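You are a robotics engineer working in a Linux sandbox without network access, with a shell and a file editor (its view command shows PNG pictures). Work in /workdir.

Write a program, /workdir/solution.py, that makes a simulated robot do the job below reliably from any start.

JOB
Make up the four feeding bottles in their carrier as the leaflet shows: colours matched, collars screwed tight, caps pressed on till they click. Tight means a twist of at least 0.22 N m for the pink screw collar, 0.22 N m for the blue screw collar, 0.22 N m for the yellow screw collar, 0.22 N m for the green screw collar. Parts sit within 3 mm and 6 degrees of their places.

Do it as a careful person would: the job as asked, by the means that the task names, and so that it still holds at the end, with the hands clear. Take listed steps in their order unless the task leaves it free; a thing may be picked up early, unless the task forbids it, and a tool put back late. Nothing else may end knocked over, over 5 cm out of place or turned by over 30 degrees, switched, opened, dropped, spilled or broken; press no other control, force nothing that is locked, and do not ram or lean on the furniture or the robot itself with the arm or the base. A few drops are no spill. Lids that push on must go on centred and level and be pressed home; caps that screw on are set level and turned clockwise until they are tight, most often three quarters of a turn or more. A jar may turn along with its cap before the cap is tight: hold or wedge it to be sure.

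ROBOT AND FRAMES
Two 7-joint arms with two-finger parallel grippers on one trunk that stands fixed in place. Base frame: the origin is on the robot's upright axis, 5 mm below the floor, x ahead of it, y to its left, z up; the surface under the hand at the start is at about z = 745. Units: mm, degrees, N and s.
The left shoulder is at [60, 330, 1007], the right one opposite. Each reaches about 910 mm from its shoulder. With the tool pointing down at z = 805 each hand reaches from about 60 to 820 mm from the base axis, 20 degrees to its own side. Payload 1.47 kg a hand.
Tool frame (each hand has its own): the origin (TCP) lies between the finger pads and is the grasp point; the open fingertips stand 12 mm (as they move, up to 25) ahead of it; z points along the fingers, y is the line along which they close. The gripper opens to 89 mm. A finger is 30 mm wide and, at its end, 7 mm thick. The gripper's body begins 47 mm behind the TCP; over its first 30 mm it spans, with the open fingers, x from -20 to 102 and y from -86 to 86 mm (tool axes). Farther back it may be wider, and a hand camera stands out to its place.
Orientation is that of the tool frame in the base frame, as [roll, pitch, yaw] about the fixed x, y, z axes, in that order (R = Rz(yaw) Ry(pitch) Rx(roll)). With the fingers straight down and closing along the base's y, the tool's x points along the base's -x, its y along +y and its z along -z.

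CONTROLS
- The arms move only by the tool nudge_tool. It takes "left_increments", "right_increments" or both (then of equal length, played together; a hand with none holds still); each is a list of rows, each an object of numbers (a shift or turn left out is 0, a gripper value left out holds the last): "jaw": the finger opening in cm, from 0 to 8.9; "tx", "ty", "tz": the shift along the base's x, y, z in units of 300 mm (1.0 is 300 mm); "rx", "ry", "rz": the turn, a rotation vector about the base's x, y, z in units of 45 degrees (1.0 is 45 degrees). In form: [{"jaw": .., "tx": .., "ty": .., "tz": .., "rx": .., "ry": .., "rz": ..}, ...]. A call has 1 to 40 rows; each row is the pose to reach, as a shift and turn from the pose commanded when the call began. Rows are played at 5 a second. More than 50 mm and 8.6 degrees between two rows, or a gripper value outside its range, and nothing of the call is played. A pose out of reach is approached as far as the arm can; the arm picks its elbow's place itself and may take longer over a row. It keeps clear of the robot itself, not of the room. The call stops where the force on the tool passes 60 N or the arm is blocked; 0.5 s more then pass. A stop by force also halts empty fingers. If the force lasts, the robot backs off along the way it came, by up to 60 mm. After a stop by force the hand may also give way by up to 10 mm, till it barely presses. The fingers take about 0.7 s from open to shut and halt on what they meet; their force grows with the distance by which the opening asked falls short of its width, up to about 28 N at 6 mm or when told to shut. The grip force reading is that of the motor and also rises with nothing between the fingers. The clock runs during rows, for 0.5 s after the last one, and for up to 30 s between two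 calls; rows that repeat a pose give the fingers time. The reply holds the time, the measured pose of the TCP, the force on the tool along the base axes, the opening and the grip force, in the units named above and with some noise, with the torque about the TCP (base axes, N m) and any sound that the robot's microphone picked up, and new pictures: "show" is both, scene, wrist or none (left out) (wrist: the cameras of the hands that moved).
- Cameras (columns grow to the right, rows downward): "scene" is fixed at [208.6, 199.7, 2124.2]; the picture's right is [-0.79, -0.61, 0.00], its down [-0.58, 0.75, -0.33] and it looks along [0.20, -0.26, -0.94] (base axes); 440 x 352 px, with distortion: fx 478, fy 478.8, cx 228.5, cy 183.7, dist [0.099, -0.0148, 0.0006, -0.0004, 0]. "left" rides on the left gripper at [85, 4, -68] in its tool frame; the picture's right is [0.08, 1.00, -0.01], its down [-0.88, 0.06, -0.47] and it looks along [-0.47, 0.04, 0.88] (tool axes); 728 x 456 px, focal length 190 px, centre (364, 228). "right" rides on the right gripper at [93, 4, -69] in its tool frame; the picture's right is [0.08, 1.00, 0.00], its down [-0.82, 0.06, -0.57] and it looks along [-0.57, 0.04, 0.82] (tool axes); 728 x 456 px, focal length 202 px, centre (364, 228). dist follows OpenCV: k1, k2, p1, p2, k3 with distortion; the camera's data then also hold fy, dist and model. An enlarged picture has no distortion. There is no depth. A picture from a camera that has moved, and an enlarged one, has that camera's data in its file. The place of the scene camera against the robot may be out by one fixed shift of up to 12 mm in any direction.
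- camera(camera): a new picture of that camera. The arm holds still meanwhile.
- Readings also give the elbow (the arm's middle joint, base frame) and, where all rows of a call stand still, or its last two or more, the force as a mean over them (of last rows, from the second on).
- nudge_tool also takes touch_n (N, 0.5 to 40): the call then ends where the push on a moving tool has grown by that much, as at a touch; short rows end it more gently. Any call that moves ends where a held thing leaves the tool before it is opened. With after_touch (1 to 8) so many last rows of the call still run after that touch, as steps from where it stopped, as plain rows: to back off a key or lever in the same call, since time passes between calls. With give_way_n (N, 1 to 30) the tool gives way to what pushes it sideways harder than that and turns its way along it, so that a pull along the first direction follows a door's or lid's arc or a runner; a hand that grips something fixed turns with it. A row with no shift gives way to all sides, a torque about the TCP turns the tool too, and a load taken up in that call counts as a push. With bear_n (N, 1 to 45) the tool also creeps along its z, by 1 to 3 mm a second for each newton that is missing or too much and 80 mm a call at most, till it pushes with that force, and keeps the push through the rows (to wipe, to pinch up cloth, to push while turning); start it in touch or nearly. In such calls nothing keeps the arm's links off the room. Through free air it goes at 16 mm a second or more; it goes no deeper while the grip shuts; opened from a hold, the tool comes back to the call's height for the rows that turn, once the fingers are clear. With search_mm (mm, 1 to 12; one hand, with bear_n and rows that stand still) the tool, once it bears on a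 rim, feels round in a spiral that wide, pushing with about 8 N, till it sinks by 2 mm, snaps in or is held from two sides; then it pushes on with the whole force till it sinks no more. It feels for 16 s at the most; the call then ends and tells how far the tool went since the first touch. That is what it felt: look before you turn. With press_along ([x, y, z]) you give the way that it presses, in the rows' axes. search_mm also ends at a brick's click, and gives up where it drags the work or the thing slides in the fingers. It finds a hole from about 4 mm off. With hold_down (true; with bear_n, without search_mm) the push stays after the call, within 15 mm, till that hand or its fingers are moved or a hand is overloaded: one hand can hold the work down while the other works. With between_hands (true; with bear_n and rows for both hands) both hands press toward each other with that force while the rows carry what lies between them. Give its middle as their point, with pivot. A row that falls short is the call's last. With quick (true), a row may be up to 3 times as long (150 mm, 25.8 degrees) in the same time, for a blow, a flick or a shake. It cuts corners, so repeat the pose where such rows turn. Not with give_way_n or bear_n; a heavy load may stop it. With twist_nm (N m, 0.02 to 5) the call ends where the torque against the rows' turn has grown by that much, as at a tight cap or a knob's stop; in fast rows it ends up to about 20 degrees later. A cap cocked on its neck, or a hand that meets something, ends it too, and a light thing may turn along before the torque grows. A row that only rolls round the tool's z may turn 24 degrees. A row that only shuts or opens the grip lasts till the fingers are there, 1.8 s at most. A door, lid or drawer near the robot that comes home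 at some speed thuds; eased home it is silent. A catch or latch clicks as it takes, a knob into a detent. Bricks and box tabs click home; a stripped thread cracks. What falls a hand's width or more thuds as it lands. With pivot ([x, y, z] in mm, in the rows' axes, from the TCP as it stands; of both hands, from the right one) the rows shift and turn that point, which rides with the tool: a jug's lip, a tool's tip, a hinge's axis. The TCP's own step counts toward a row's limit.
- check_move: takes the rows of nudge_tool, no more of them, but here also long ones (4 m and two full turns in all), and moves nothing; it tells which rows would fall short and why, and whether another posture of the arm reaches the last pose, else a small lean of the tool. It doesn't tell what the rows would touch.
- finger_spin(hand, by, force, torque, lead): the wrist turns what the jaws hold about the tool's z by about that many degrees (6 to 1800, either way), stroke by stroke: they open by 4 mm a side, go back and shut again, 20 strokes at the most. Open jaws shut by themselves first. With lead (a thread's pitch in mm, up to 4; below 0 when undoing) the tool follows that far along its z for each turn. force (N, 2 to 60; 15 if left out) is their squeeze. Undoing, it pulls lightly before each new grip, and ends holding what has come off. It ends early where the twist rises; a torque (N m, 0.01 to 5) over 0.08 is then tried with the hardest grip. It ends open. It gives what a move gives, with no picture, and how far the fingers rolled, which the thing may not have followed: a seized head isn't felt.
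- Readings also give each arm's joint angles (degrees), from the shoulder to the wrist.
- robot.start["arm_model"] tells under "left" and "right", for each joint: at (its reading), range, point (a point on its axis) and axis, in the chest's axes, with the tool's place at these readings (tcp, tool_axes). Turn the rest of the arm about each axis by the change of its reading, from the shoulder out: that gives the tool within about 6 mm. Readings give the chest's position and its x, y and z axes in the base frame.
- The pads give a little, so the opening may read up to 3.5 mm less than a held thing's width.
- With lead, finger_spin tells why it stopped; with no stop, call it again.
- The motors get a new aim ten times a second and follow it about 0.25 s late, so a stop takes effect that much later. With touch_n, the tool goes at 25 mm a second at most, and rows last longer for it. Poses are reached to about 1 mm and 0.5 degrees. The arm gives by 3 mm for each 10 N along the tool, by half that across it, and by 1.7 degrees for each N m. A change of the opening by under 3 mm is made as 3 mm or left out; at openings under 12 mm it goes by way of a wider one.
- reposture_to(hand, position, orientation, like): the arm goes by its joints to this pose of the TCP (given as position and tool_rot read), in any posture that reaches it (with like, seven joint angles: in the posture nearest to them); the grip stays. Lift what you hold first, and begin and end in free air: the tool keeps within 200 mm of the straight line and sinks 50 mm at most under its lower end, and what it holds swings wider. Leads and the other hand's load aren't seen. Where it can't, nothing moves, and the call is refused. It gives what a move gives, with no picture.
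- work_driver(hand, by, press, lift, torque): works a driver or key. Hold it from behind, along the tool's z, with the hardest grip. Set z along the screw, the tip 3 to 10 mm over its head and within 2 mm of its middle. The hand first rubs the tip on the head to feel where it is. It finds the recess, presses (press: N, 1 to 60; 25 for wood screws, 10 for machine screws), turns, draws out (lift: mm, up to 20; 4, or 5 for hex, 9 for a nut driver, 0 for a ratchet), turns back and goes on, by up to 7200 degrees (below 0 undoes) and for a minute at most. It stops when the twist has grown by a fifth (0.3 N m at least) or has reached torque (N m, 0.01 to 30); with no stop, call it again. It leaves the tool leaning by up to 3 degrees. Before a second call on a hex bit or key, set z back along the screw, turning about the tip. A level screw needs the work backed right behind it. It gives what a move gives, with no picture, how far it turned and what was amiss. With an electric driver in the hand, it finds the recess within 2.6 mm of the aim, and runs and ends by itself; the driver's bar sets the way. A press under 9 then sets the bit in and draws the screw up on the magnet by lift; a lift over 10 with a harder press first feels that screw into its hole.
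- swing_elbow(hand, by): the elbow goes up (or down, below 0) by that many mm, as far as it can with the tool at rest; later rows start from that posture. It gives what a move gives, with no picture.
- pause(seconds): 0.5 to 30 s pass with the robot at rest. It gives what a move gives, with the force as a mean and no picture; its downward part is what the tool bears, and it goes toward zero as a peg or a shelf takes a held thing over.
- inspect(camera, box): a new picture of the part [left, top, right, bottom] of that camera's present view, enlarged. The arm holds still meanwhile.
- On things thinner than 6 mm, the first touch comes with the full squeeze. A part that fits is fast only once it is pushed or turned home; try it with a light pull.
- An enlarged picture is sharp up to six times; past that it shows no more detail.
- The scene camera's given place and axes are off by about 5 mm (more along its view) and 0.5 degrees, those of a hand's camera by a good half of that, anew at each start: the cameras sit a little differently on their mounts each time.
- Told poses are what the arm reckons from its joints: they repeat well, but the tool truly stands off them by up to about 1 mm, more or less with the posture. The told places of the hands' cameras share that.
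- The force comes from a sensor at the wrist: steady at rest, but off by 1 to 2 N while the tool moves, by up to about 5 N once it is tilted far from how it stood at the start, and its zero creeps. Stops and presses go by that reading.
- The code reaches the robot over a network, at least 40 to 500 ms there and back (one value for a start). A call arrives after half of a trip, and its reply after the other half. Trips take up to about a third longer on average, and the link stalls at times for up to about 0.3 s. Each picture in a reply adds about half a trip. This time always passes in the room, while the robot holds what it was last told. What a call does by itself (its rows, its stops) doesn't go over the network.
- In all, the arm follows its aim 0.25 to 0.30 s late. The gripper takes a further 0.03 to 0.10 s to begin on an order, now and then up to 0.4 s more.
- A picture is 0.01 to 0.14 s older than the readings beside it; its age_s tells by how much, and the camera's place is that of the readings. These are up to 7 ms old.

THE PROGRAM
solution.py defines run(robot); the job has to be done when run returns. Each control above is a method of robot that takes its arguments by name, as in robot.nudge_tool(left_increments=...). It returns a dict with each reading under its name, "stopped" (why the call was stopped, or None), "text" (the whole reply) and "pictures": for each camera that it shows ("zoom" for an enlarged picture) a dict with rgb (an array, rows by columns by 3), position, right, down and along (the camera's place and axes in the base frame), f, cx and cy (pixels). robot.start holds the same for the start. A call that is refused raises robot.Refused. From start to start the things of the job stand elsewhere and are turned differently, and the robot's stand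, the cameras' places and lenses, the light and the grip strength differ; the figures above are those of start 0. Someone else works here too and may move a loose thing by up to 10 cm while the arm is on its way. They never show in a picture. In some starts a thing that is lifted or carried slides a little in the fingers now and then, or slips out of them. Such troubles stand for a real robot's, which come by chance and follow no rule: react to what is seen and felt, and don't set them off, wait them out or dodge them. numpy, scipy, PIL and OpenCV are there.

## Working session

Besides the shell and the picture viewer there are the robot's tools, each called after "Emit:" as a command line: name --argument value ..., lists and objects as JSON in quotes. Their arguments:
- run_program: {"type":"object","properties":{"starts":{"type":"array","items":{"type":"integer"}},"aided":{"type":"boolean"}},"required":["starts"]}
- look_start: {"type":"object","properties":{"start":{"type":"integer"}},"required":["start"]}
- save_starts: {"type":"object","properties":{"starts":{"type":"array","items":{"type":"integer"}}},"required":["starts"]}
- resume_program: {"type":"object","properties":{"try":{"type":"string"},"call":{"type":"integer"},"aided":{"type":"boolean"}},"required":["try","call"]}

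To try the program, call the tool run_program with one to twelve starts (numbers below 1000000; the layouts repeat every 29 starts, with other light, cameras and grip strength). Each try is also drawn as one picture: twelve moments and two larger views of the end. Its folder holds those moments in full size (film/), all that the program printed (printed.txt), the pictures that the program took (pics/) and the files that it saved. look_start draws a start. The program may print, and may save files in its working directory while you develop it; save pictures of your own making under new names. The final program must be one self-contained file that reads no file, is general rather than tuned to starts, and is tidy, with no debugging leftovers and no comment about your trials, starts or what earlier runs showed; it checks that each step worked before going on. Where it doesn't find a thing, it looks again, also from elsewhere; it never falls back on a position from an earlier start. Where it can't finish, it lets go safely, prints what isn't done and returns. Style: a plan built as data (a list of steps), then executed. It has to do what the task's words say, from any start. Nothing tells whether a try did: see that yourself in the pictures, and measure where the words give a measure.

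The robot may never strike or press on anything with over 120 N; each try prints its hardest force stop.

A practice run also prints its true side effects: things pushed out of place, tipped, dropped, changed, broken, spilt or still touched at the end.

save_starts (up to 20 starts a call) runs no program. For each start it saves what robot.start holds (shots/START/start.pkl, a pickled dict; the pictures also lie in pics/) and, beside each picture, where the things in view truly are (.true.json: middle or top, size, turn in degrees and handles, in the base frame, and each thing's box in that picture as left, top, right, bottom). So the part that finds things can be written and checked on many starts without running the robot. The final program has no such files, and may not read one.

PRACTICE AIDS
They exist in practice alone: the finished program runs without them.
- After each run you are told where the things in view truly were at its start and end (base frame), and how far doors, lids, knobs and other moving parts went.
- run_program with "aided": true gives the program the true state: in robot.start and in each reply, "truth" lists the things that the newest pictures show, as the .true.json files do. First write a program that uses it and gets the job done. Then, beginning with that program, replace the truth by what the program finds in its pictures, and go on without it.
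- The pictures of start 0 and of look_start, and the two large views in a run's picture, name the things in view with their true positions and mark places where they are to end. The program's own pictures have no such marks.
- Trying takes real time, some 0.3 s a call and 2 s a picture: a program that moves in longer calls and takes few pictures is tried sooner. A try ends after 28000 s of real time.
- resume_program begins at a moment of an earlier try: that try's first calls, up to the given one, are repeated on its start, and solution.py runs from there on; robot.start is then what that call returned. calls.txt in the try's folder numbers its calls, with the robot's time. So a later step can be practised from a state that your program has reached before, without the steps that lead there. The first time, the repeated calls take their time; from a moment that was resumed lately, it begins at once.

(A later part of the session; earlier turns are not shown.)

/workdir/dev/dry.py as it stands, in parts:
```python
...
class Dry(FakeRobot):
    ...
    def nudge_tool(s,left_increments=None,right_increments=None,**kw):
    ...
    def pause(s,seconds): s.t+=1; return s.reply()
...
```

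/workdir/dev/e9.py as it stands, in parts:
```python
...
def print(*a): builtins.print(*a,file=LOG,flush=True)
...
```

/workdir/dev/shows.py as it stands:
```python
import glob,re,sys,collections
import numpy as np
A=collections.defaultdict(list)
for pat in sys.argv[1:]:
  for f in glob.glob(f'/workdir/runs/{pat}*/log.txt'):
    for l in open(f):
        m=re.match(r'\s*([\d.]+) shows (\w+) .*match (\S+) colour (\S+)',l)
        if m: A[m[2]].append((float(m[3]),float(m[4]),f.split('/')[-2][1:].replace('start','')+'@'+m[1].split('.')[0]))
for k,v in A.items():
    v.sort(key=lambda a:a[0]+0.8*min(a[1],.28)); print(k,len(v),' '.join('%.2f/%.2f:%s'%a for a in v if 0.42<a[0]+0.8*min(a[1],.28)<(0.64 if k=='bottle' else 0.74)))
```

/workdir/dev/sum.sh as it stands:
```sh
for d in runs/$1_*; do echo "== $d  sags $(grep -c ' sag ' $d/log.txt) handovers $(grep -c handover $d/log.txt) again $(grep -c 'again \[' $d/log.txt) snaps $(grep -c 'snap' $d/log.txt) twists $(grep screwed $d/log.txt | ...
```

Emit:
run_program --starts '[45,49,50,51,53,54,55,56]'

```text
start 45: the program ran to its end; ended at 1964 s after 857 calls; force stops 0; side effects: none; picture: runs/027_start45/film.png
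truly, at the start (base frame, mm): bottle carrier middle [695.0, -57.0, 752.0], turned 7.0 degrees; pink feeding bottle middle [731.0, 104.0, 794.0], turned 49.0 degrees; vent tube middle [784.0, 213.0, 752.0], turned -17.0 degrees; latex teat middle [614.0, 249.0, 757.0], turned -45.0 degrees; blue feeding bottle middle [708.0, -247.0, 794.0], turned 67.0 degrees; vent tube middle [678.0, 176.0, 776.0], turned -46.0 degrees; latex teat middle [555.0, 258.0, 757.0], turned -56.0 degrees; yellow feeding bottle middle [691.0, -403.0, 794.0], turned 104.0 degrees; vent tube middle [759.0, -321.0, 753.0], turned 80.0 degrees; latex teat middle [551.0, -328.0, 757.0], turned 23.0 degrees; green feeding bottle middle [792.0, 300.0, 794.0], turned -158.0 degrees; vent tube middle [607.0, -365.0, 776.0], turned 127.0 degrees; latex teat middle [504.0, -373.0, 757.0], turned 126.0 degrees; pink screw collar middle [556.0, -268.0, 750.0], turned 59.0 degrees; teat cap middle [719.0, 261.0, 759.0], turned -45.0 degrees; blue screw collar middle [495.0, -303.0, 750.0], turned -47.0 degrees
truly, at the end (base frame, mm): bottle carrier middle [695.0, -57.0, 752.0], turned 7.0 degrees; pink feeding bottle middle [643.0, -16.0, 800.0], turned 39.0 degrees; vent tube middle [735.0, -6.0, 831.0], turned 38.0 degrees; latex teat middle [735.0, -6.0, 877.0], turned -62.0 degrees; blue feeding bottle middle [735.0, -6.0, 800.0], turned 97.0 degrees; vent tube middle [654.0, -109.0, 831.0], turned -79.0 degrees; latex teat middle [644.0, -16.0, 877.0], turned -71.0 degrees; yellow feeding bottle middle [654.0, -109.0, 800.0], turned 133.0 degrees; vent tube middle [643.0, -16.0, 831.0], turned 153.0 degrees; latex teat middle [655.0, -109.0, 877.0], turned 101.0 degrees; green feeding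 bottle middle [747.0, -98.0, 800.0], turned 172.0 degrees; vent tube middle [748.0, -98.0, 831.0], turned 147.0 degrees; latex teat middle [748.0, -98.0, 877.0], turned 176.0 degrees; pink screw collar middle [643.0, -16.0, 856.0], turned 176.0 degrees; teat cap middle [735.0, -6.0, 881.0], turned -64.0 degrees; blue screw collar middle [735.0, -6.0, 856.0], turned 70.0 degrees
All four bottles are made up.

start 49: the program ran to its end; ended at 1766 s after 798 calls; force stops 0; side effects: none; picture: runs/027_start49/film.png
truly, at the start (base frame, mm): bottle carrier middle [539.0, -152.0, 749.0], turned -98.0 degrees; pink feeding bottle middle [835.0, -451.0, 784.0], turned -90.0 degrees; vent tube middle [683.0, 117.0, 771.0], turned -154.0 degrees; latex teat middle [564.0, 127.0, 753.0], turned -93.0 degrees; blue feeding bottle middle [691.0, 34.0, 788.0], turned 108.0 degrees; vent tube middle [631.0, 71.0, 771.0], turned 40.0 degrees; latex teat middle [479.0, 103.0, 753.0], turned -90.0 degrees; yellow feeding bottle middle [683.0, 204.0, 788.0], turned -81.0 degrees; vent tube middle [684.0, -348.0, 747.0], turned -40.0 degrees; latex teat middle [485.0, -412.0, 753.0], turned -6.0 degrees; green feeding bottle middle [581.0, -538.0, 788.0], turned 75.0 degrees; vent tube middle [573.0, -470.0, 771.0], turned 104.0 degrees; latex teat middle [430.0, -438.0, 753.0], turned -130.0 degrees; pink screw collar middle [531.0, -326.0, 746.0], turned -83.0 degrees; teat cap middle [618.0, 167.0, 755.0], turned -122.0 degrees; blue screw collar middle [569.0, 233.0, 746.0], turned -31.0 degrees
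truly, at the end (base frame, mm): bottle carrier middle [538.0, -152.0, 749.0], turned -98.0 degrees; pink feeding bottle middle [587.0, -116.0, 793.0], turned -61.0 degrees; vent tube middle [587.0, -116.0, 823.0], turned -174.0 degrees; latex teat middle [501.0, -102.0, 865.0], turned -141.0 degrees; blue feeding bottle middle [576.0, -202.0, 793.0], turned 90.0 degrees; vent tube middle [576.0, -202.0, 823.0], turned 12.0 degrees; latex teat middle [489.0, -189.0, 865.0], turned -60.0 degrees; yellow feeding bottle middle [501.0, -102.0, 793.0], turned -119.0 degrees; vent tube middle [489.0, -190.0, 823.0], turned -140.0 degrees; latex teat middle [576.0, -202.0, 865.0], turned 68.0 degrees; green feeding bottle middle [489.0, -189.0, 793.0], turned 140.0 degrees; vent tube middle [501.0, -102.0, 823.0], turned 6.0 degrees; latex teat middle [587.0, -116.0, 865.0], turned -100.0 degrees; pink screw collar middle [587.0, -116.0, 846.0], turned 141.0 degrees; teat cap middle [501.0, -102.0, 870.0], turned -151.0 degrees; blue screw collar middle [576.0, -202.0, 846.0], turned 156.0 degrees
find the carrier and the parts: the carrier is not where it was seen
put in the vent tubes: the tube is not where it was seen
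All four bottles are made up.

start 50: the program ran to its end; ended at 1919 s after 823 calls; force stops 0; side effects: none; picture: runs/027_start50/film.png
truly, at the start (base frame, mm): bottle carrier middle [543.0, 18.0, 748.0], turned -10.0 degrees; pink feeding bottle middle [635.0, 176.0, 789.0], turned -33.0 degrees; vent tube middle [695.0, 330.0, 746.0], turned 149.0 degrees; latex teat middle [509.0, 292.0, 753.0], turned -28.0 degrees; blue feeding bottle middle [594.0, -396.0, 789.0], turned 96.0 degrees; vent tube middle [568.0, 226.0, 772.0], turned 57.0 degrees; latex teat middle [431.0, 266.0, 753.0], turned 13.0 degrees; yellow feeding bottle middle [595.0, -227.0, 789.0], turned -42.0 degrees; vent tube middle [785.0, -149.0, 744.0], turned 46.0 degrees; latex teat middle [454.0, -300.0, 753.0], turned 44.0 degrees; green feeding bottle middle [639.0, 360.0, 789.0], turned 112.0 degrees; vent tube middle [536.0, -342.0, 772.0], turned 0.0 degrees; latex teat middle [394.0, -333.0, 753.0], turned 97.0 degrees; pink screw collar middle [471.0, -225.0, 746.0], turned 108.0 degrees; teat cap middle [587.0, 309.0, 755.0], turned 72.0 degrees; blue screw collar middle [395.0, -216.0, 746.0], turned -2.0 degrees
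truly, at the end (base frame, mm): bottle carrier middle [544.0, 19.0, 748.0], turned -10.0 degrees; pink feeding bottle middle [508.0, 73.0, 795.0], turned -43.0 degrees; latex teat middle [597.0, 56.0, 871.0], turned -49.0 degrees; blue feeding bottle middle [597.0, 56.0, 795.0], turned 144.0 degrees; vent tube middle [508.0, 73.0, 826.0], turned 37.0 degrees; latex teat middle [582.0, -34.0, 871.0], turned -16.0 degrees; yellow feeding bottle middle [492.0, -19.0, 795.0], turned -13.0 degrees; vent tube middle [582.0, -34.0, 826.0], turned -175.0 degrees; latex teat middle [492.0, -19.0, 871.0], turned 22.0 degrees; green feeding bottle middle [582.0, -33.0, 795.0], turned 72.0 degrees; vent tube middle [492.0, -19.0, 826.0], turned 39.0 degrees; latex teat middle [508.0, 73.0, 871.0], turned 167.0 degrees; pink screw collar middle [508.0, 73.0, 850.0], turned 30.0 degrees; teat cap middle [597.0, 56.0, 875.0], turned 12.0 degrees; blue screw collar middle [597.0, 56.0, 850.0], turned -131.0 degrees; teat cap middle [492.0, -19.0, 875.0], turned -170.0 degrees
put on the teats: the teat slipped out of the right hand
put on the teats: the teat slipped out of the right hand
All four bottles are made up.

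start 51: the program ran to its end; ended at 1948 s after 838 calls; force stops 0; side effects: none; picture: runs/027_start51/film.png
truly, at the start (base frame, mm): bottle carrier middle [616.0, -19.0, 754.0], turned -18.0 degrees; pink feeding bottle middle [705.0, -407.0, 795.0], turned 80.0 degrees; vent tube middle [762.0, 251.0, 754.0], turned 161.0 degrees; latex teat middle [625.0, 245.0, 759.0], turned -137.0 degrees; blue feeding bottle middle [757.0, 337.0, 795.0], turned 13.0 degrees; vent tube middle [673.0, 181.0, 778.0], turned 74.0 degrees; latex teat middle [533.0, 243.0, 759.0], turned 130.0 degrees; yellow feeding bottle middle [737.0, -245.0, 795.0], turned 71.0 degrees; vent tube middle [811.0, -288.0, 750.0], turned -22.0 degrees; latex teat middle [589.0, -298.0, 759.0], turned -95.0 degrees; green feeding bottle middle [807.0, 65.0, 791.0], turned -174.0 degrees; vent tube middle [645.0, -350.0, 778.0], turned -156.0 degrees; latex teat middle [519.0, -296.0, 759.0], turned -120.0 degrees; pink screw collar middle [616.0, 362.0, 752.0], turned 73.0 degrees; teat cap middle [683.0, 276.0, 761.0], turned -77.0 degrees; blue screw collar middle [626.0, -201.0, 752.0], turned 61.0 degrees
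truly, at the end (base frame, mm): bottle carrier middle [615.0, -19.0, 754.0], turned -17.0 degrees; pink feeding bottle middle [584.0, 37.0, 800.0], turned 120.0 degrees; vent tube middle [646.0, -75.0, 831.0], turned 24.0 degrees; latex teat middle [672.0, 10.0, 875.0], turned -177.0 degrees; blue feeding bottle middle [672.0, 10.0, 800.0], turned -16.0 degrees; vent tube middle [584.0, 38.0, 831.0], turned 41.0 degrees; latex teat middle [559.0, -50.0, 875.0], turned 78.0 degrees; yellow feeding bottle middle [559.0, -50.0, 800.0], turned 91.0 degrees; vent tube middle [672.0, 11.0, 831.0], turned 132.0 degrees; latex teat middle [646.0, -75.0, 875.0], turned -114.0 degrees; green feeding bottle middle [646.0, -75.0, 800.0], turned -173.0 degrees; vent tube middle [559.0, -50.0, 831.0], turned -132.0 degrees; latex teat middle [584.0, 38.0, 875.0], turned -94.0 degrees; pink screw collar middle [584.0, 37.0, 855.0], turned 32.0 degrees; teat cap middle [672.0, 10.0, 880.0], turned -97.0 degrees; blue screw collar middle [672.0, 10.0, 855.0], turned 129.0 degrees
put on the teats: the teat slipped out of the right hand
put on the teats: the fingers met something beside the teat
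All four bottles are made up.

start 53: the program ran to its end; ended at 1588 s after 788 calls; force stops 0; side effects: none; picture: runs/027_start53/film.png
truly, at the start (base frame, mm): bottle carrier middle [615.0, 80.0, 755.0], turned -3.0 degrees; pink feeding bottle middle [612.0, -247.0, 798.0], turned 23.0 degrees; vent tube middle [664.0, 379.0, 780.0], turned -43.0 degrees; latex teat middle [505.0, 367.0, 760.0], turned -23.0 degrees; blue feeding bottle middle [662.0, 472.0, 798.0], turned -166.0 degrees; vent tube middle [601.0, 344.0, 780.0], turned -106.0 degrees; latex teat middle [464.0, 317.0, 760.0], turned -74.0 degrees; yellow feeding bottle middle [688.0, 270.0, 798.0], turned -39.0 degrees; vent tube middle [759.0, -154.0, 750.0], turned 131.0 degrees; latex teat middle [486.0, -158.0, 760.0], turned 91.0 degrees; green feeding bottle middle [635.0, -121.0, 798.0], turned -166.0 degrees; vent tube middle [541.0, -194.0, 780.0], turned -179.0 degrees; latex teat middle [417.0, -200.0, 760.0], turned -133.0 degrees; pink screw collar middle [523.0, 451.0, 752.0], turned 52.0 degrees; teat cap middle [603.0, 414.0, 761.0], turned 168.0 degrees; blue screw collar middle [431.0, 396.0, 752.0], turned 146.0 degrees
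truly, at the end (base frame, mm): bottle carrier middle [615.0, 80.0, 755.0], turned -3.0 degrees; pink feeding bottle middle [569.0, 132.0, 805.0], turned 54.0 degrees; vent tube middle [662.0, 29.0, 838.0], turned -84.0 degrees; latex teat middle [570.0, 132.0, 886.0], turned -62.0 degrees; blue feeding bottle middle [666.0, 126.0, 805.0], turned 163.0 degrees; vent tube middle [666.0, 126.0, 838.0], turned -122.0 degrees; latex teat middle [564.0, 35.0, 886.0], turned -104.0 degrees; yellow feeding bottle middle [564.0, 34.0, 805.0], turned -58.0 degrees; vent tube middle [570.0, 132.0, 838.0], turned 166.0 degrees; latex teat middle [661.0, 29.0, 886.0], turned 128.0 degrees; green feeding bottle middle [662.0, 29.0, 805.0], turned -99.0 degrees; vent tube middle [564.0, 34.0, 838.0], turned -154.0 degrees; latex teat middle [665.0, 126.0, 886.0], turned -104.0 degrees; pink screw collar middle [569.0, 132.0, 864.0], turned -157.0 degrees; teat cap middle [666.0, 126.0, 890.0], turned 137.0 degrees; blue screw collar middle [666.0, 126.0, 864.0], turned -64.0 degrees
stand the bottles in their pockets: the bottle slipped out of the right hand
All four bottles are made up.

start 54: the program ran to its end; ended at 1623 s after 740 calls; force stops 0; side effects: none; picture: runs/027_start54/film.png
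truly, at the start (base frame, mm): bottle carrier middle [607.0, -71.0, 763.0], turned -107.0 degrees; pink feeding bottle middle [727.0, 289.0, 803.0], turned -93.0 degrees; vent tube middle [814.0, 229.0, 759.0], turned 177.0 degrees; latex teat middle [606.0, 191.0, 768.0], turned -154.0 degrees; blue feeding bottle middle [756.0, -257.0, 803.0], turned 166.0 degrees; vent tube middle [680.0, 157.0, 786.0], turned -142.0 degrees; latex teat middle [534.0, 130.0, 768.0], turned 39.0 degrees; yellow feeding bottle middle [751.0, 128.0, 803.0], turned -118.0 degrees; vent tube middle [778.0, -344.0, 786.0], turned -91.0 degrees; latex teat middle [626.0, -323.0, 768.0], turned 127.0 degrees; green feeding bottle middle [731.0, -417.0, 803.0], turned 171.0 degrees; vent tube middle [669.0, -383.0, 786.0], turned -168.0 degrees; latex teat middle [547.0, -380.0, 768.0], turned 7.0 degrees; pink screw collar middle [649.0, -242.0, 761.0], turned 113.0 degrees; teat cap middle [671.0, 249.0, 769.0], turned -143.0 degrees; blue screw collar middle [520.0, 247.0, 761.0], turned -83.0 degrees
truly, at the end (base frame, mm): bottle carrier middle [607.0, -72.0, 763.0], turned -108.0 degrees; pink feeding bottle middle [662.0, -43.0, 808.0], turned -124.0 degrees; vent tube middle [636.0, -128.0, 838.0], turned 59.0 degrees; latex teat middle [578.0, -16.0, 882.0], turned -135.0 degrees; blue feeding bottle middle [636.0, -128.0, 808.0], turned 175.0 degrees; vent tube middle [578.0, -16.0, 838.0], turned -152.0 degrees; latex teat middle [552.0, -102.0, 882.0], turned 60.0 degrees; yellow feeding bottle middle [578.0, -16.0, 808.0], turned -129.0 degrees; vent tube middle [552.0, -101.0, 838.0], turned -61.0 degrees; latex teat middle [661.0, -43.0, 882.0], turned 156.0 degrees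; green feeding bottle middle [552.0, -101.0, 808.0], turned -149.0 degrees; vent tube middle [662.0, -43.0, 838.0], turned -149.0 degrees; latex teat middle [636.0, -128.0, 882.0], turned 27.0 degrees; pink screw collar middle [662.0, -43.0, 862.0], turned -55.0 degrees; teat cap middle [578.0, -16.0, 886.0], turned -164.0 degrees; blue screw collar middle [636.0, -128.0, 862.0], turned 139.0 degrees
All four bottles are made up.

start 55: the program ran to its end; ended at 1650 s after 779 calls; force stops 0; side effects: none; picture: runs/027_start55/film.png
truly, at the start (base frame, mm): bottle carrier middle [539.0, 7.0, 754.0], turned -83.0 degrees; pink feeding bottle middle [722.0, -303.0, 793.0], turned 85.0 degrees; vent tube middle [623.0, 307.0, 780.0], turned -115.0 degrees; latex teat middle [505.0, 289.0, 760.0], turned -32.0 degrees; blue feeding bottle middle [653.0, 236.0, 797.0], turned 118.0 degrees; vent tube middle [577.0, 236.0, 780.0], turned -36.0 degrees; latex teat middle [451.0, 240.0, 760.0], turned -46.0 degrees; yellow feeding bottle middle [635.0, -312.0, 797.0], turned 19.0 degrees; vent tube middle [611.0, -190.0, 754.0], turned -12.0 degrees; latex teat middle [494.0, -270.0, 760.0], turned -168.0 degrees; green feeding bottle middle [660.0, 379.0, 797.0], turned 160.0 degrees; vent tube middle [554.0, -308.0, 780.0], turned -157.0 degrees; latex teat middle [419.0, -335.0, 760.0], turned -3.0 degrees; pink screw collar middle [494.0, 405.0, 752.0], turned 114.0 degrees; teat cap middle [548.0, 351.0, 761.0], turned -130.0 degrees; blue screw collar middle [450.0, 339.0, 752.0], turned -83.0 degrees
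truly, at the end (base frame, mm): bottle carrier middle [539.0, 7.0, 754.0], turned -83.0 degrees; pink feeding bottle middle [582.0, 61.0, 804.0], turned 128.0 degrees; vent tube middle [497.0, -46.0, 836.0], turned -157.0 degrees; latex teat middle [497.0, -46.0, 883.0], turned -31.0 degrees; blue feeding bottle middle [592.0, -34.0, 804.0], turned 107.0 degrees; vent tube middle [486.0, 48.0, 836.0], turned -57.0 degrees; latex teat middle [582.0, 60.0, 883.0], turned -50.0 degrees; yellow feeding bottle middle [486.0, 48.0, 804.0], turned 59.0 degrees; vent tube middle [582.0, 60.0, 836.0], turned 156.0 degrees; latex teat middle [592.0, -34.0, 883.0], turned -156.0 degrees; green feeding bottle middle [497.0, -46.0, 804.0], turned 110.0 degrees; vent tube middle [592.0, -34.0, 836.0], turned -125.0 degrees; latex teat middle [486.0, 49.0, 883.0], turned 25.0 degrees; pink screw collar middle [582.0, 61.0, 861.0], turned -177.0 degrees; teat cap middle [582.0, 61.0, 888.0], turned -161.0 degrees; blue screw collar middle [592.0, -34.0, 861.0], turned 66.0 degrees
screw on the collars: the fingers met something beside the collar
All four bottles are made up.

start 56: the program ran to its end; ended at 1609 s after 778 calls; force stops 0; side effects: none; picture: runs/027_start56/film.png
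truly, at the start (base frame, mm): bottle carrier middle [605.0, 4.0, 758.0], turned 63.0 degrees; pink feeding bottle middle [737.0, -182.0, 798.0], turned 102.0 degrees; vent tube middle [667.0, 305.0, 781.0], turned 150.0 degrees; latex teat middle [532.0, 272.0, 763.0], turned -142.0 degrees; blue feeding bottle middle [784.0, -342.0, 798.0], turned 164.0 degrees; vent tube middle [587.0, 265.0, 781.0], turned 59.0 degrees; latex teat middle [459.0, 224.0, 763.0], turned 151.0 degrees; yellow feeding bottle middle [656.0, 214.0, 798.0], turned 123.0 degrees; vent tube middle [806.0, -257.0, 756.0], turned -81.0 degrees; latex teat middle [633.0, -331.0, 763.0], turned -38.0 degrees; green feeding bottle middle [619.0, 402.0, 798.0], turned 142.0 degrees; vent tube middle [691.0, -322.0, 781.0], turned -115.0 degrees; latex teat middle [556.0, -362.0, 763.0], turned -5.0 degrees; pink screw collar middle [596.0, -225.0, 756.0], turned -68.0 degrees; teat cap middle [574.0, 338.0, 764.0], turned -155.0 degrees; blue screw collar middle [467.0, 307.0, 756.0], turned -110.0 degrees
truly, at the end (base frame, mm): bottle carrier middle [605.0, 4.0, 758.0], turned 63.0 degrees; pink feeding bottle middle [545.0, -16.0, 804.0], turned 121.0 degrees; vent tube middle [665.0, 24.0, 834.0], turned 116.0 degrees; latex teat middle [585.0, 63.0, 878.0], turned -102.0 degrees; blue feeding bottle middle [585.0, 63.0, 804.0], turned -156.0 degrees; vent tube middle [586.0, 63.0, 834.0], turned 39.0 degrees; latex teat middle [545.0, -17.0, 878.0], turned 101.0 degrees; yellow feeding bottle middle [625.0, -56.0, 804.0], turned 113.0 degrees; vent tube middle [546.0, -16.0, 834.0], turned -167.0 degrees; latex teat middle [665.0, 24.0, 878.0], turned -21.0 degrees; green feeding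 bottle middle [665.0, 24.0, 804.0], turned 100.0 degrees; vent tube middle [625.0, -56.0, 834.0], turned -85.0 degrees; latex teat middle [625.0, -57.0, 878.0], turned 5.0 degrees; pink screw collar middle [545.0, -16.0, 858.0], turned -166.0 degrees; teat cap middle [585.0, 63.0, 882.0], turned 175.0 degrees; blue screw collar middle [585.0, 63.0, 858.0], turned 32.0 degrees
press on the caps: the cap is not where it was seen
All four bottles are made up.
```

```bash
cd /workdir; cp solution.py dev/good_027.py; cp -r dev/src dev/src_027; bash dev/sum.sh 027; grep -h "top tube\|top teat" runs/027_start50/log.txt; grep -c unsteady runs/027*/log.txt; python3 dev/shows.py 027
```

```text
== runs/027_start45  sags 8 handovers 1 again 27 snaps 4 twists 0.73 0.72 0.69 0.63 
 488.2    told left ['left hand out of reach, approached as far as the arm can: row 1']
 544.7    told left ['left hand out of reach, approached as far as the arm can: row 1']
 564.4    told left ['left hand out of reach, approached as far as the arm can: row 1']
== runs/027_start49  sags 8 handovers 1 again 1 snaps 4 twists 0.51 0.51 0.53 0.57 
  72.4 TROUBLE find the carrier and the parts the carrier is not where it was seen
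 475.2 TROUBLE put in the vent tubes the tube is not where it was seen
== runs/027_start50  sags 8 handovers 0 again 5 snaps 4 twists 0.76 0.55 0.53 0.52 
 669.5    told right ['stopped in row 6 (right hand): the held thing left the tool; the commanded pose is now the measured one']
 671.3    told right ['stopped in row 5 (right hand): the held thing left the tool; the commanded pose is now the measured one']
 672.8 TROUBLE put on the teats the teat slipped out of the right hand
 772.4    told right ['stopped in row 6 (right hand): the held thing left the tool; the commanded pose is now the measured one']
 774.0    told right ['stopped in row 4 (right hand): the held thing left the tool; the commanded pose is now the measured one']
 775.6 TROUBLE put on the teats the teat slipped out of the right hand
 877.4    told right ['stopped in row 5 (right hand): the held thing left the tool; the commanded pose is now the measured one']
== runs/027_start51  sags 3 handovers 0 again 15 snaps 4 twists 0.80 0.79 0.61 0.76 
 640.0    told right ['stopped in row 6 (right hand): the held thing left the tool; the commanded pose is now the measured one']
 642.0    told right ['stopped in row 6 (right hand): the held thing left the tool; the commanded pose is now the measured one']
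 643.3 TROUBLE put on the teats the teat slipped out of the right hand
 732.4 TROUBLE put on the teats the fingers met something beside the teat
== runs/027_start53  sags 4 handovers 1 again 6 snaps 4 twists 0.65 0.59 0.50 0.66 
 230.1    told right ['stopped in row 6 (right hand): the held thing left the tool; the commanded pose is now the measured one']
 230.9 TROUBLE stand the bottles in their pockets the bottle slipped out of the right hand
== runs/027_start54  sags 3 handovers 0 again 7 snaps 4 twists 0.56 0.59 0.53 0.61 
 553.4    told right ['stopped in row 6 (right hand): the held thing left the tool; the commanded pose is now the measured one']
== runs/027_start55  sags 4 handovers 1 again 4 snaps 4 twists 1.16 0.85 0.62 0.66 
1040.0 TROUBLE screw on the collars the fingers met something beside the collar
== runs/027_start56  sags 1 handovers 0 again 3 snaps 4 twists 0.71 0.78 0.62 0.54 
1490.2 TROUBLE press on the caps the cap is not where it was seen
 423.9 top tube green [-0.1  0.7  0.3] tilt 0.1
 479.3 top tube blue [-0.5 -0.4 -0. ] tilt 0.2
 521.6 top tube pink [ 0.9 -0.1 -0. ] tilt 0.1
 562.7 top tube yellow [ 0.5  0.2 -0. ] tilt 0.1
 607.0 top teat blue [-0.1 -0.1 -0.1] tilt 0.1
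 649.0 top teat green [ 0.3 -0.  -0.1] tilt 0.1
 905.2 top teat pink [ 0.4  0.2 -0.1] tilt 0.1
 946.0 top teat yellow [-0.6 -0.1  0.1] tilt 0.0
runs/027_start45/log.txt:20
runs/027_start49/log.txt:14
runs/027_start50/log.txt:13
runs/027_start51/log.txt:13
runs/027_start53/log.txt:11
runs/027_start54/log.txt:21
runs/027_start55/log.txt:13
runs/027_start56/log.txt:23
bottle 131 0.54/0.02:27_45@208 0.57/0.04:27_50@409 0.62/0.00:27_45@254
ring 32 
tube 143 
teat 141 0.49/0.94:27_53@1240
collar 203 
cap 132 
```

View /workdir/runs/027_start50/film.png

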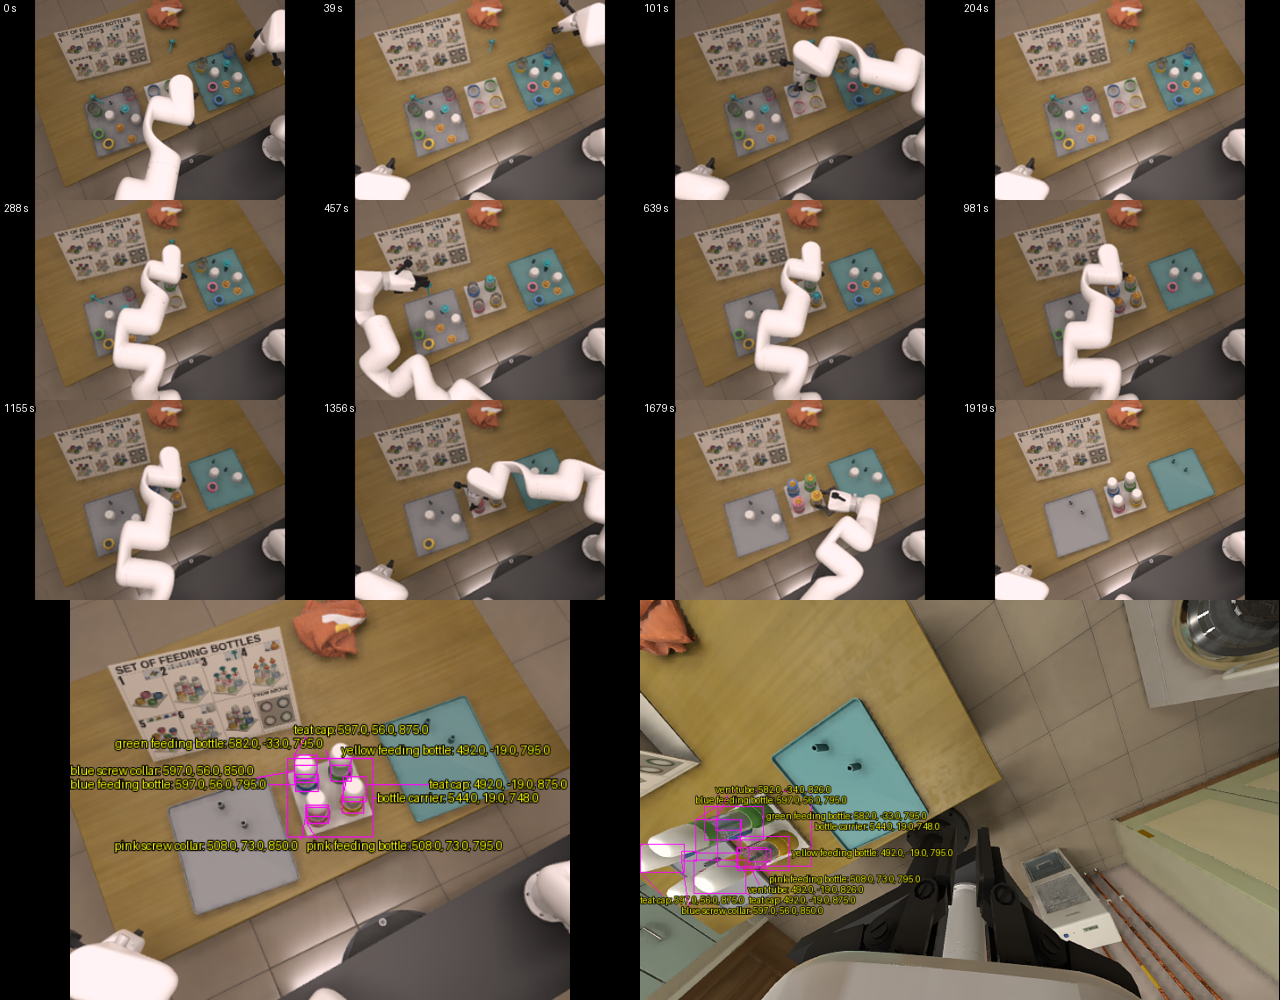

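```bash
cd /workdir; awk '$1>649 && $1<906' runs/027_start50/log.txt | grep -v "stock [cb]\|sag\|swung" | cut -c1-200; echo; awk '$1>620 && $1<900' runs/027_start51/log.txt | grep -v "stock [cb]\|sag\|swung" | cut -c1-200; grep -h "grasp teat" runs/027*/log.txt | awk '{printf "%s/%s/%s ",$5,$7,$9}'
```

```text
 660.5 shows teat latex [ 394.  -332.5  734.3] tilt 0.2 match 0.83 colour 0.95
 669.5    told right ['stopped in row 6 (right hand): the held thing left the tool; the commanded pose is now the measured one']
 669.5    short right [ 394.1 -332.5  763.6] [ 394.2 -332.5  764. ] 0.14
 669.5 grasp teat width 31.6 opening 30.5 force 1.1
 671.3    told right ['stopped in row 5 (right hand): the held thing left the tool; the commanded pose is now the measured one']
 671.3    short right [ 394.2 -332.5  849. ] [ 393.8 -332.3  807.6] 0.32
 672.8 TROUBLE put on the teats the teat slipped out of the right hand
 716.7 carrier again (array([544.4,  19.3, 730.5]), np.float64(-10.024923609702435), np.float64(0.6280605837446053)) (array([ 568.5, -108.7,  730.3]), np.float64(29.976101516882654), np.float64(0.1501
 738.4 shows teat latex [507.3  72.8 848.6] tilt 1.8 match 0.39 colour 0.00
 738.4 shows collar blue [596.5  54.9 844.7] tilt 0.1 match 0.22 colour 0.00
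 738.4 shows collar green [582.1 -33.2 843.3] tilt 0.0 match 0.16 colour 0.01
 738.4 shows teat latex [491.6 -18.2 848.5] tilt 1.5 match 0.41 colour 0.00
 738.4 stock teat latex [ 394.6 -331.6  754.6] tilt 0 match 0.69
 738.4 stock teat latex [ 454.  -299.1  754.5] tilt 0 match 0.67
 738.4 missing []
 738.4 STEP 14 put on the teats 1 cpu 131
 738.4 choice 0.41 [ 394.6 -331.6  735.8] 0.00 right 0.00 31.56 170 0.25 pink
 763.9 shows teat latex [ 394.4 -331.8  734.3] tilt 0.1 match 0.79 colour 0.96
 772.4    told right ['stopped in row 6 (right hand): the held thing left the tool; the commanded pose is now the measured one']
 772.4    short right [ 394.4 -331.9  763.4] [ 394.3 -332.1  763.6] 0.23
 772.4 grasp teat width 31.6 opening 30.0 force 1.4
 774.0    told right ['stopped in row 4 (right hand): the held thing left the tool; the commanded pose is now the measured one']
 774.0    short right [ 394.3 -332.1  848.6] [ 394.1 -331.8  797.7] 0.22
 775.6 TROUBLE put on the teats the teat slipped out of the right hand
 823.8 carrier again (array([543.3,  19.3, 730.1]), np.float64(-9.698612365248712), np.float64(0.5440770052010548)) (array([612.3, 124.5, 730.2]), np.float64(-47.4148993662667), np.float64(0.110635729
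 843.5 shows teat latex [507.8  72.4 849.7] tilt 0.5 match 0.37 colour 0.00
 843.5 shows collar blue [594.9  55.9 843.8] tilt 0.5 match 0.22 colour 0.00
 843.5 shows collar green [572.5 -31.8 844.2] tilt 13.4 match 0.25 colour 0.00
 843.5 shows teat latex [491.9 -18.1 848.8] tilt 1.8 match 0.40 colour 0.00
 843.5 stock teat latex [ 453.1 -299.   754.7] tilt 0 match 0.73
 843.5 stock teat latex [ 394.  -331.7  754.1] tilt 0 match 0.65
 843.5 missing []
 843.5 STEP 15 put on the teats 2 cpu 151
 843.5 choice 0.46 [ 394.  -331.7  735.3] 0.00 right 0.00 31.56 160 0.26 pink
 868.8 shows teat latex [ 393.9 -331.8  734.3] tilt 0.2 match 0.80 colour 0.96
 877.4    told right ['stopped in row 5 (right hand): the held thing left the tool; the commanded pose is now the measured one']
 877.4    short right [ 393.8 -331.7  763.6] [ 393.5 -331.3  764.1] 0.20
 877.4 grasp teat width 31.6 opening 29.5 force 7.1
 885.0    unsteady right [ 0.1 -0.4  0.1]
 886.4 load [-0.2 -0.4 -0.6] lean 0.1 0.62 0.65
 886.4 shows teat latex [493.6  65.6 922.3] tilt 0.2 match 0.62 colour 0.96
 888.5 carrier [544.   18.8 730.2] -10.0 0.62
 888.5 shows tube teal [507.4  72.3 788.4] tilt 0.0 match 0.63 colour 0.97
 894.9    short right [507.1  71.8 880.6] [507.5  71.9 889.5] 0.29
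 894.9 placed teat left 8.2 [0.4 0.1 8.2] [0.6 0.1 0.3]
 898.3    again [0. 0. 0.] left -0.1
 905.2 top teat pink [ 0.4  0.2 -0.1] tilt 0.1
 905.2 shows teat latex [507.8  72.6 852. ] tilt 0.1 match 0.72 colour 0.96
 905.2 STEP 16 put on the teats 0 cpu 153
 905.2 choice 0.30 [ 453.1 -299.   735.9] 0.00 right 0.00 31.56 240 0.27 yellow

 625.4 top teat green [0.5 0.3 0.3] tilt 0.1
 625.4 shows teat latex [645.9 -75.6 857.2] tilt 0.1 match 0.72 colour 0.97
 625.4 STEP 13 put on the teats 0 cpu 104
 625.4 choice 0.19 [ 518.8 -296.   741.1] 0.00 right 0.00 31.00 160 0.11 pink
 631.3 shows teat latex [ 519.  -296.   741.2] tilt 0.1 match 0.84 colour 0.97
 640.0    told right ['stopped in row 6 (right hand): the held thing left the tool; the commanded pose is now the measured one']
 640.0    short right [ 519.  -296.1  770.3] [ 518.8 -296.4  769.7] 0.15
 640.0 grasp teat width 31.0 opening 28.5 force 4.4
 642.0    told right ['stopped in row 6 (right hand): the held thing left the tool; the commanded pose is now the measured one']
 642.0    short right [ 518.8 -296.4  854.7] [ 517.8 -296.7  853.1] 0.30
 643.3 TROUBLE put on the teats the teat slipped out of the right hand
 686.1 carrier again (array([616.1, -19.9, 737. ]), np.float64(-17.576372149422404), np.float64(0.6344554082322614)) (array([ 675. , -202.7,  737.2]), np.float64(-53.407072656506), np.float64(0.146363
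 708.0 shows teat latex [587.   36.8 855.6] tilt 0.4 match 0.40 colour 0.00
 708.0 shows collar blue [673.6  12.8 849.5] tilt 0.2 match 0.16 colour 0.00
 708.0 shows collar green [645.1 -77.4 850.1] tilt 0.3 match 0.26 colour 0.01
 708.0 shows teat latex [560.7 -48.6 855.9] tilt 0.1 match 0.40 colour 0.00
 708.0 stock teat latex [ 519.8 -296.7  759.6] tilt 0 match 0.73
 708.0 stock teat latex [532.9 242.9 759.6] tilt 0 match 0.66
 708.0 missing []
 708.0 STEP 14 put on the teats 1 cpu 124
 708.0 choice 0.24 [ 519.8 -296.7  741.1] 0.00 right 0.00 31.00 170 0.13 pink
 726.9 shows teat latex [ 519.8 -296.8  741.2] tilt 0.0 match 0.84 colour 0.96
 732.4    short right [ 519.8 -296.8  770.2] [ 519.  -296.5  783. ] 0.20
 732.4 TROUBLE put on the teats the fingers met something beside the teat
 774.7 carrier again (array([615.9, -19.4, 737.2]), np.float64(-17.197483326992955), np.float64(0.5836730195204293)) (array([616. , -19.5, 737.2]), np.float64(-17.160485874650266), np.float64(0.468554
 796.5 shows teat latex [586.7  37.  855.2] tilt 0.4 match 0.38 colour 0.00
 796.5 shows collar blue [672.5  11.9 849.4] tilt 0.1 match 0.17 colour 0.00
 796.5 shows collar green [644.9 -77.4 849.9] tilt 0.4 match 0.26 colour 0.01
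 796.5 shows teat latex [560.4 -48.7 855.5] tilt 0.2 match 0.40 colour 0.00
 796.5 stock teat latex [ 547.7 -272.5  759.6] tilt 0 match 0.75
 796.5 stock teat latex [532.8 243.1 759.6] tilt 0 match 0.68
 796.5 missing []
 796.5 STEP 15 put on the teats 2 cpu 144
 796.5 choice 0.24 [ 547.7 -272.5  741.1] 0.00 right 0.00 31.00 190 0.08 pink
 815.6 shows teat latex [ 548.1 -272.2  741.1] tilt 0.1 match 0.82 colour 0.96
 824.1 grasp teat width 31.0 opening 27.7 force 3.4
 831.1 load [-0.4  0.2  0.1] lean 0.1 0.78 0.77
 831.1 shows teat latex [572.1  29.5 926.2] tilt 0.3 match 0.78 colour 0.97
 833.1 carrier [616.5 -18.8 737.3] -17.6 0.66
 833.1 shows tube teal [586.3  37.3 794.3] tilt 0.0 match 0.72 colour 0.94
 838.7    short right [587.1  37.3 886.4] [587.4  37.2 900.7] 0.31
 838.7 placed teat left 13.6 [ 0.3 -0.1 13.6] [-1.1  0.3  0. ]
 842.5    short right [587.1  37.3 886.4] [587.2  38.3 891.9] 0.27
 842.5    again [0. 0. 0.] left 4.8
 845.6    short right [588.   37.3 886.4] [588.1  37.1 891.6] 0.17
 845.6    again [0.9 0.  0. ] left 4.5
 848.8    short right [587.1  38.2 886.4] [587.7  38.3 891.7] 0.17
 848.8    again [0.  0.9 0. ] left 4.6
 852.0    short right [586.2  37.3 886.4] [585.6  37.4 891.5] 0.21
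 852.0    again [-0.9  0.   0. ] left 4.4
 855.2    short right [587.1  36.4 886.4] [587.5  36.1 891.6] 0.30
 855.2    again [-0.  -0.9  0. ] left 4.5
 858.3    short right [589.   37.3 886.4] [588.9  37.8 891.8] 0.63
 858.3    again [1.9 0.  0. ] left 4.7
 861.4    short right [588.   39.  886.4] [587.9  38.6 891.6] 0.47
 861.4    again [1.  1.6 0. ] left 4.5
 864.5    short right [586.1  39.  886.4] [586.6  39.7 891.7] 0.38
 864.5    again [-0.9  1.6  0. ] left 4.6
 867.8    short right [585.2  37.3 886.4] [585.5  37.  891.5] 0.36
 867.8    again [-1.9  0.   0. ] left 4.4
 870.8    short right [586.1  35.7 886.4] [586.1  36.3 891.5] 0.23
 870.8    again [-1.  -1.6  0. ] left 4.4
 873.9    short right [588.   35.7 886.4] [588.   36.1 891.6] 0.45
 873.9    again [ 1.  -1.6  0. ] left 4.5
 880.5 top teat pink [0.6 0.3 0.3] tilt 0.2
 880.5 shows teat latex [586.9  37.6 857.1] tilt 0.2 match 0.78 colour 0.97
 880.5 STEP 16 put on the teats 0 cpu 146
 880.5 choice 0.50 [532.8 243.1 741.1] 0.00 left 0.00 31.00 190 0.44 yellow
 892.2 shows teat latex [533.2 242.8 740.9] tilt 0.2 match 0.69 colour 0.97
32.0/29.3/6.0 32.0/28.8/7.1 32.0/29.3/6.3 32.0/29.3/6.8 29.9/27.2/3.2 29.9/26.4/3.6 29.9/27.2/2.9 29.9/26.8/3.6 31.6/28.0/3.5 31.6/27.5/3.5 31.6/30.5/1.1 31.6/30.0/1.4 31.6/29.5/7.1 31.6/28.0/4.0 31.0/27.7/3.0 31.0/27.7/2.7 31.0/28.5/4.4 31.0/27.7/3.4 31.0/27.7/3.2 33.7/30.0/2.0 33.7/30.0/2.2 33.7/30.0/2.4 33.7/30.4/1.8 30.5/28.3/7.0 30.5/26.9/5.1 30.5/27.6/4.6 30.5/27.1/4.2 33.2/29.9/3.4 33.2/29.9/3.4 33.2/29.9/3.4 33.2/29.9/3.9 30.8/27.1/3.0 30.8/26.8/2.4 30.8/27.1/2.7 30.8/27.1/2.9 
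```

```bash
cd /workdir; awk '$2>658 && $2<675' runs/027_start50/calls.txt; cat > solution.py <<'E'
import numpy as np
def run(robot):
    def go(rows,tag=''):
        r=robot.nudge_tool(right_increments=rows); print(tag,r['time_s'],r['right_position'],r['right_force'],r['right_opening'],r['right_grip_force'],r['stopped'])
    def wait(n):
        for i in range(n):
            r=robot.pause(seconds=0.5); print('  wait',r['time_s'],r['right_force'],r['right_opening'],r['right_grip_force'])
    print(robot.start['right_opening'])
    for k in range(2):
        go([{'jaw':2.71}]+[{'tx':0}]*5,'shut6'); wait(3)
        go([{'jaw':2.71}],'again'); wait(2)
        go([{'jaw':4.26}],'open')
    go([{'jaw':2.71}],'shut1'); wait(4)
    go([{'jaw':4.26}],'open')
    go([{'jaw':2.51}],'shut1 6.5'); wait(4)
    go([{'jaw':4.26}],'open')
E
```

```text
274 659.1 s nudge_tool
275 660.5 s pause
276 660.9 s inspect
277 662.4 s nudge_tool
278 666.6 s nudge_tool
279 669.5 s nudge_tool
280 671.3 s nudge_tool
281 672.8 s nudge_tool
282 674.2 s nudge_tool
```

Emit:
resume_program --try "027_start50" --call 278

```text
start 50: the program ran to its end; ended at 708 s after 28 calls; force stops 0; side effects: the hand isn't clear of fb teat3; picture: runs/028_start50/film.png
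truly, at the start (base frame, mm): bottle carrier middle [543.0, 18.0, 748.0], turned -10.0 degrees; pink feeding bottle middle [635.0, 176.0, 789.0], turned -33.0 degrees; vent tube middle [695.0, 330.0, 746.0], turned 149.0 degrees; latex teat middle [509.0, 292.0, 753.0], turned -28.0 degrees; blue feeding bottle middle [594.0, -396.0, 789.0], turned 96.0 degrees; vent tube middle [568.0, 226.0, 772.0], turned 57.0 degrees; latex teat middle [431.0, 266.0, 753.0], turned 13.0 degrees; yellow feeding bottle middle [595.0, -227.0, 789.0], turned -42.0 degrees; vent tube middle [785.0, -149.0, 744.0], turned 46.0 degrees; latex teat middle [454.0, -300.0, 753.0], turned 44.0 degrees; green feeding bottle middle [639.0, 360.0, 789.0], turned 112.0 degrees; vent tube middle [536.0, -342.0, 772.0], turned 0.0 degrees; latex teat middle [394.0, -333.0, 753.0], turned 97.0 degrees; pink screw collar middle [471.0, -225.0, 746.0], turned 108.0 degrees; teat cap middle [587.0, 309.0, 755.0], turned 72.0 degrees; blue screw collar middle [395.0, -216.0, 746.0], turned -2.0 degrees
truly, at the end (base frame, mm): bottle carrier middle [544.0, 19.0, 748.0], turned -10.0 degrees; pink feeding bottle middle [508.0, 72.0, 795.0], turned -44.0 degrees; latex teat middle [596.0, 56.0, 871.0], turned -48.0 degrees; blue feeding bottle middle [597.0, 56.0, 795.0], turned 145.0 degrees; vent tube middle [508.0, 72.0, 826.0], turned 37.0 degrees; latex teat middle [581.0, -33.0, 871.0], turned -17.0 degrees; yellow feeding bottle middle [492.0, -18.0, 795.0], turned -12.0 degrees; vent tube middle [582.0, -33.0, 826.0], turned -176.0 degrees; latex teat middle [454.0, -300.0, 753.0], turned 44.0 degrees; green feeding bottle middle [581.0, -34.0, 795.0], turned 72.0 degrees; vent tube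 middle [492.0, -18.0, 826.0], turned 40.0 degrees; latex teat middle [394.0, -332.0, 753.0], turned 97.0 degrees; pink screw collar middle [471.0, -225.0, 746.0], turned 108.0 degrees; teat cap middle [587.0, 309.0, 755.0], turned 72.0 degrees; blue screw collar middle [396.0, -216.0, 746.0], turned -2.0 degrees; teat cap middle [508.0, 202.0, 755.0], turned -59.0 degrees
42.5
shut6 669.5 [393.9, -332.5, 763.9] [0.1, 0.4, 0.2] 30.5 0.4 stopped in row 6 (right hand): the held thing left the tool; the commanded pose is now the measured one
  wait 670.9 [0.0, 0.4, 0.2] 29.2 6.1
  wait 672.4 [0.2, 0.5, 0.4] 28.5 3.7
  wait 673.8 [0.1, 0.5, 0.3] 28.5 3.1
again 675.0 [394.0, -332.4, 764.1] [0.1, 0.5, 0.4] 28.5 3.5 None
  wait 676.4 [0.3, 0.5, 0.4] 28.5 3.1
  wait 677.8 [0.2, 0.4, 0.5] 28.5 3.3
open 679.1 [394.0, -332.4, 764.1] [0.3, 0.4, 0.3] 42.0 0.0 None
shut6 681.5 [394.0, -332.3, 764.7] [0.3, 0.5, 0.3] 28.5 3.3 None
  wait 682.9 [0.3, 0.5, 0.6] 28.5 3.6
  wait 684.3 [0.1, 0.6, 0.6] 28.5 3.3
  wait 685.7 [0.1, 0.6, 0.6] 28.5 3.7
again 686.8 [394.0, -332.3, 764.7] [0.2, 0.5, 0.5] 28.5 3.5 None
  wait 688.3 [0.2, 0.6, 0.6] 28.5 4.0
  wait 689.6 [0.1, 0.5, 0.5] 28.5 3.9
open 691.0 [394.0, -332.3, 764.7] [0.4, 0.5, 0.3] 42.8 0.0 None
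shut1 692.3 [394.0, -332.3, 764.9] [-0.8, 0.5, 3.3] 27.5 8.4 None
  wait 693.7 [0.3, 0.6, 0.2] 28.0 3.1
  wait 695.1 [0.2, 0.4, 0.2] 28.0 3.6
  wait 696.5 [0.4, 0.5, 0.1] 28.0 3.8
  wait 697.9 [0.3, 0.4, 0.1] 28.0 3.2
open 699.3 [394.1, -332.4, 764.0] [0.4, 0.3, 0.2] 42.8 0.1 None
shut1 6.5 701.2 [394.1, -332.4, 764.1] [0.3, 0.3, 0.2] 26.8 6.2 None
  wait 702.7 [0.1, 0.4, 0.3] 26.8 6.0
  wait 704.0 [0.2, 0.3, 0.3] 26.8 5.8
  wait 705.5 [0.2, 0.4, 0.3] 26.8 5.8
  wait 706.9 [0.2, 0.4, 0.4] 26.8 5.9
open 708.2 [394.1, -332.4, 764.1] [0.2, 0.4, 0.2] 42.5 0.2 None
```

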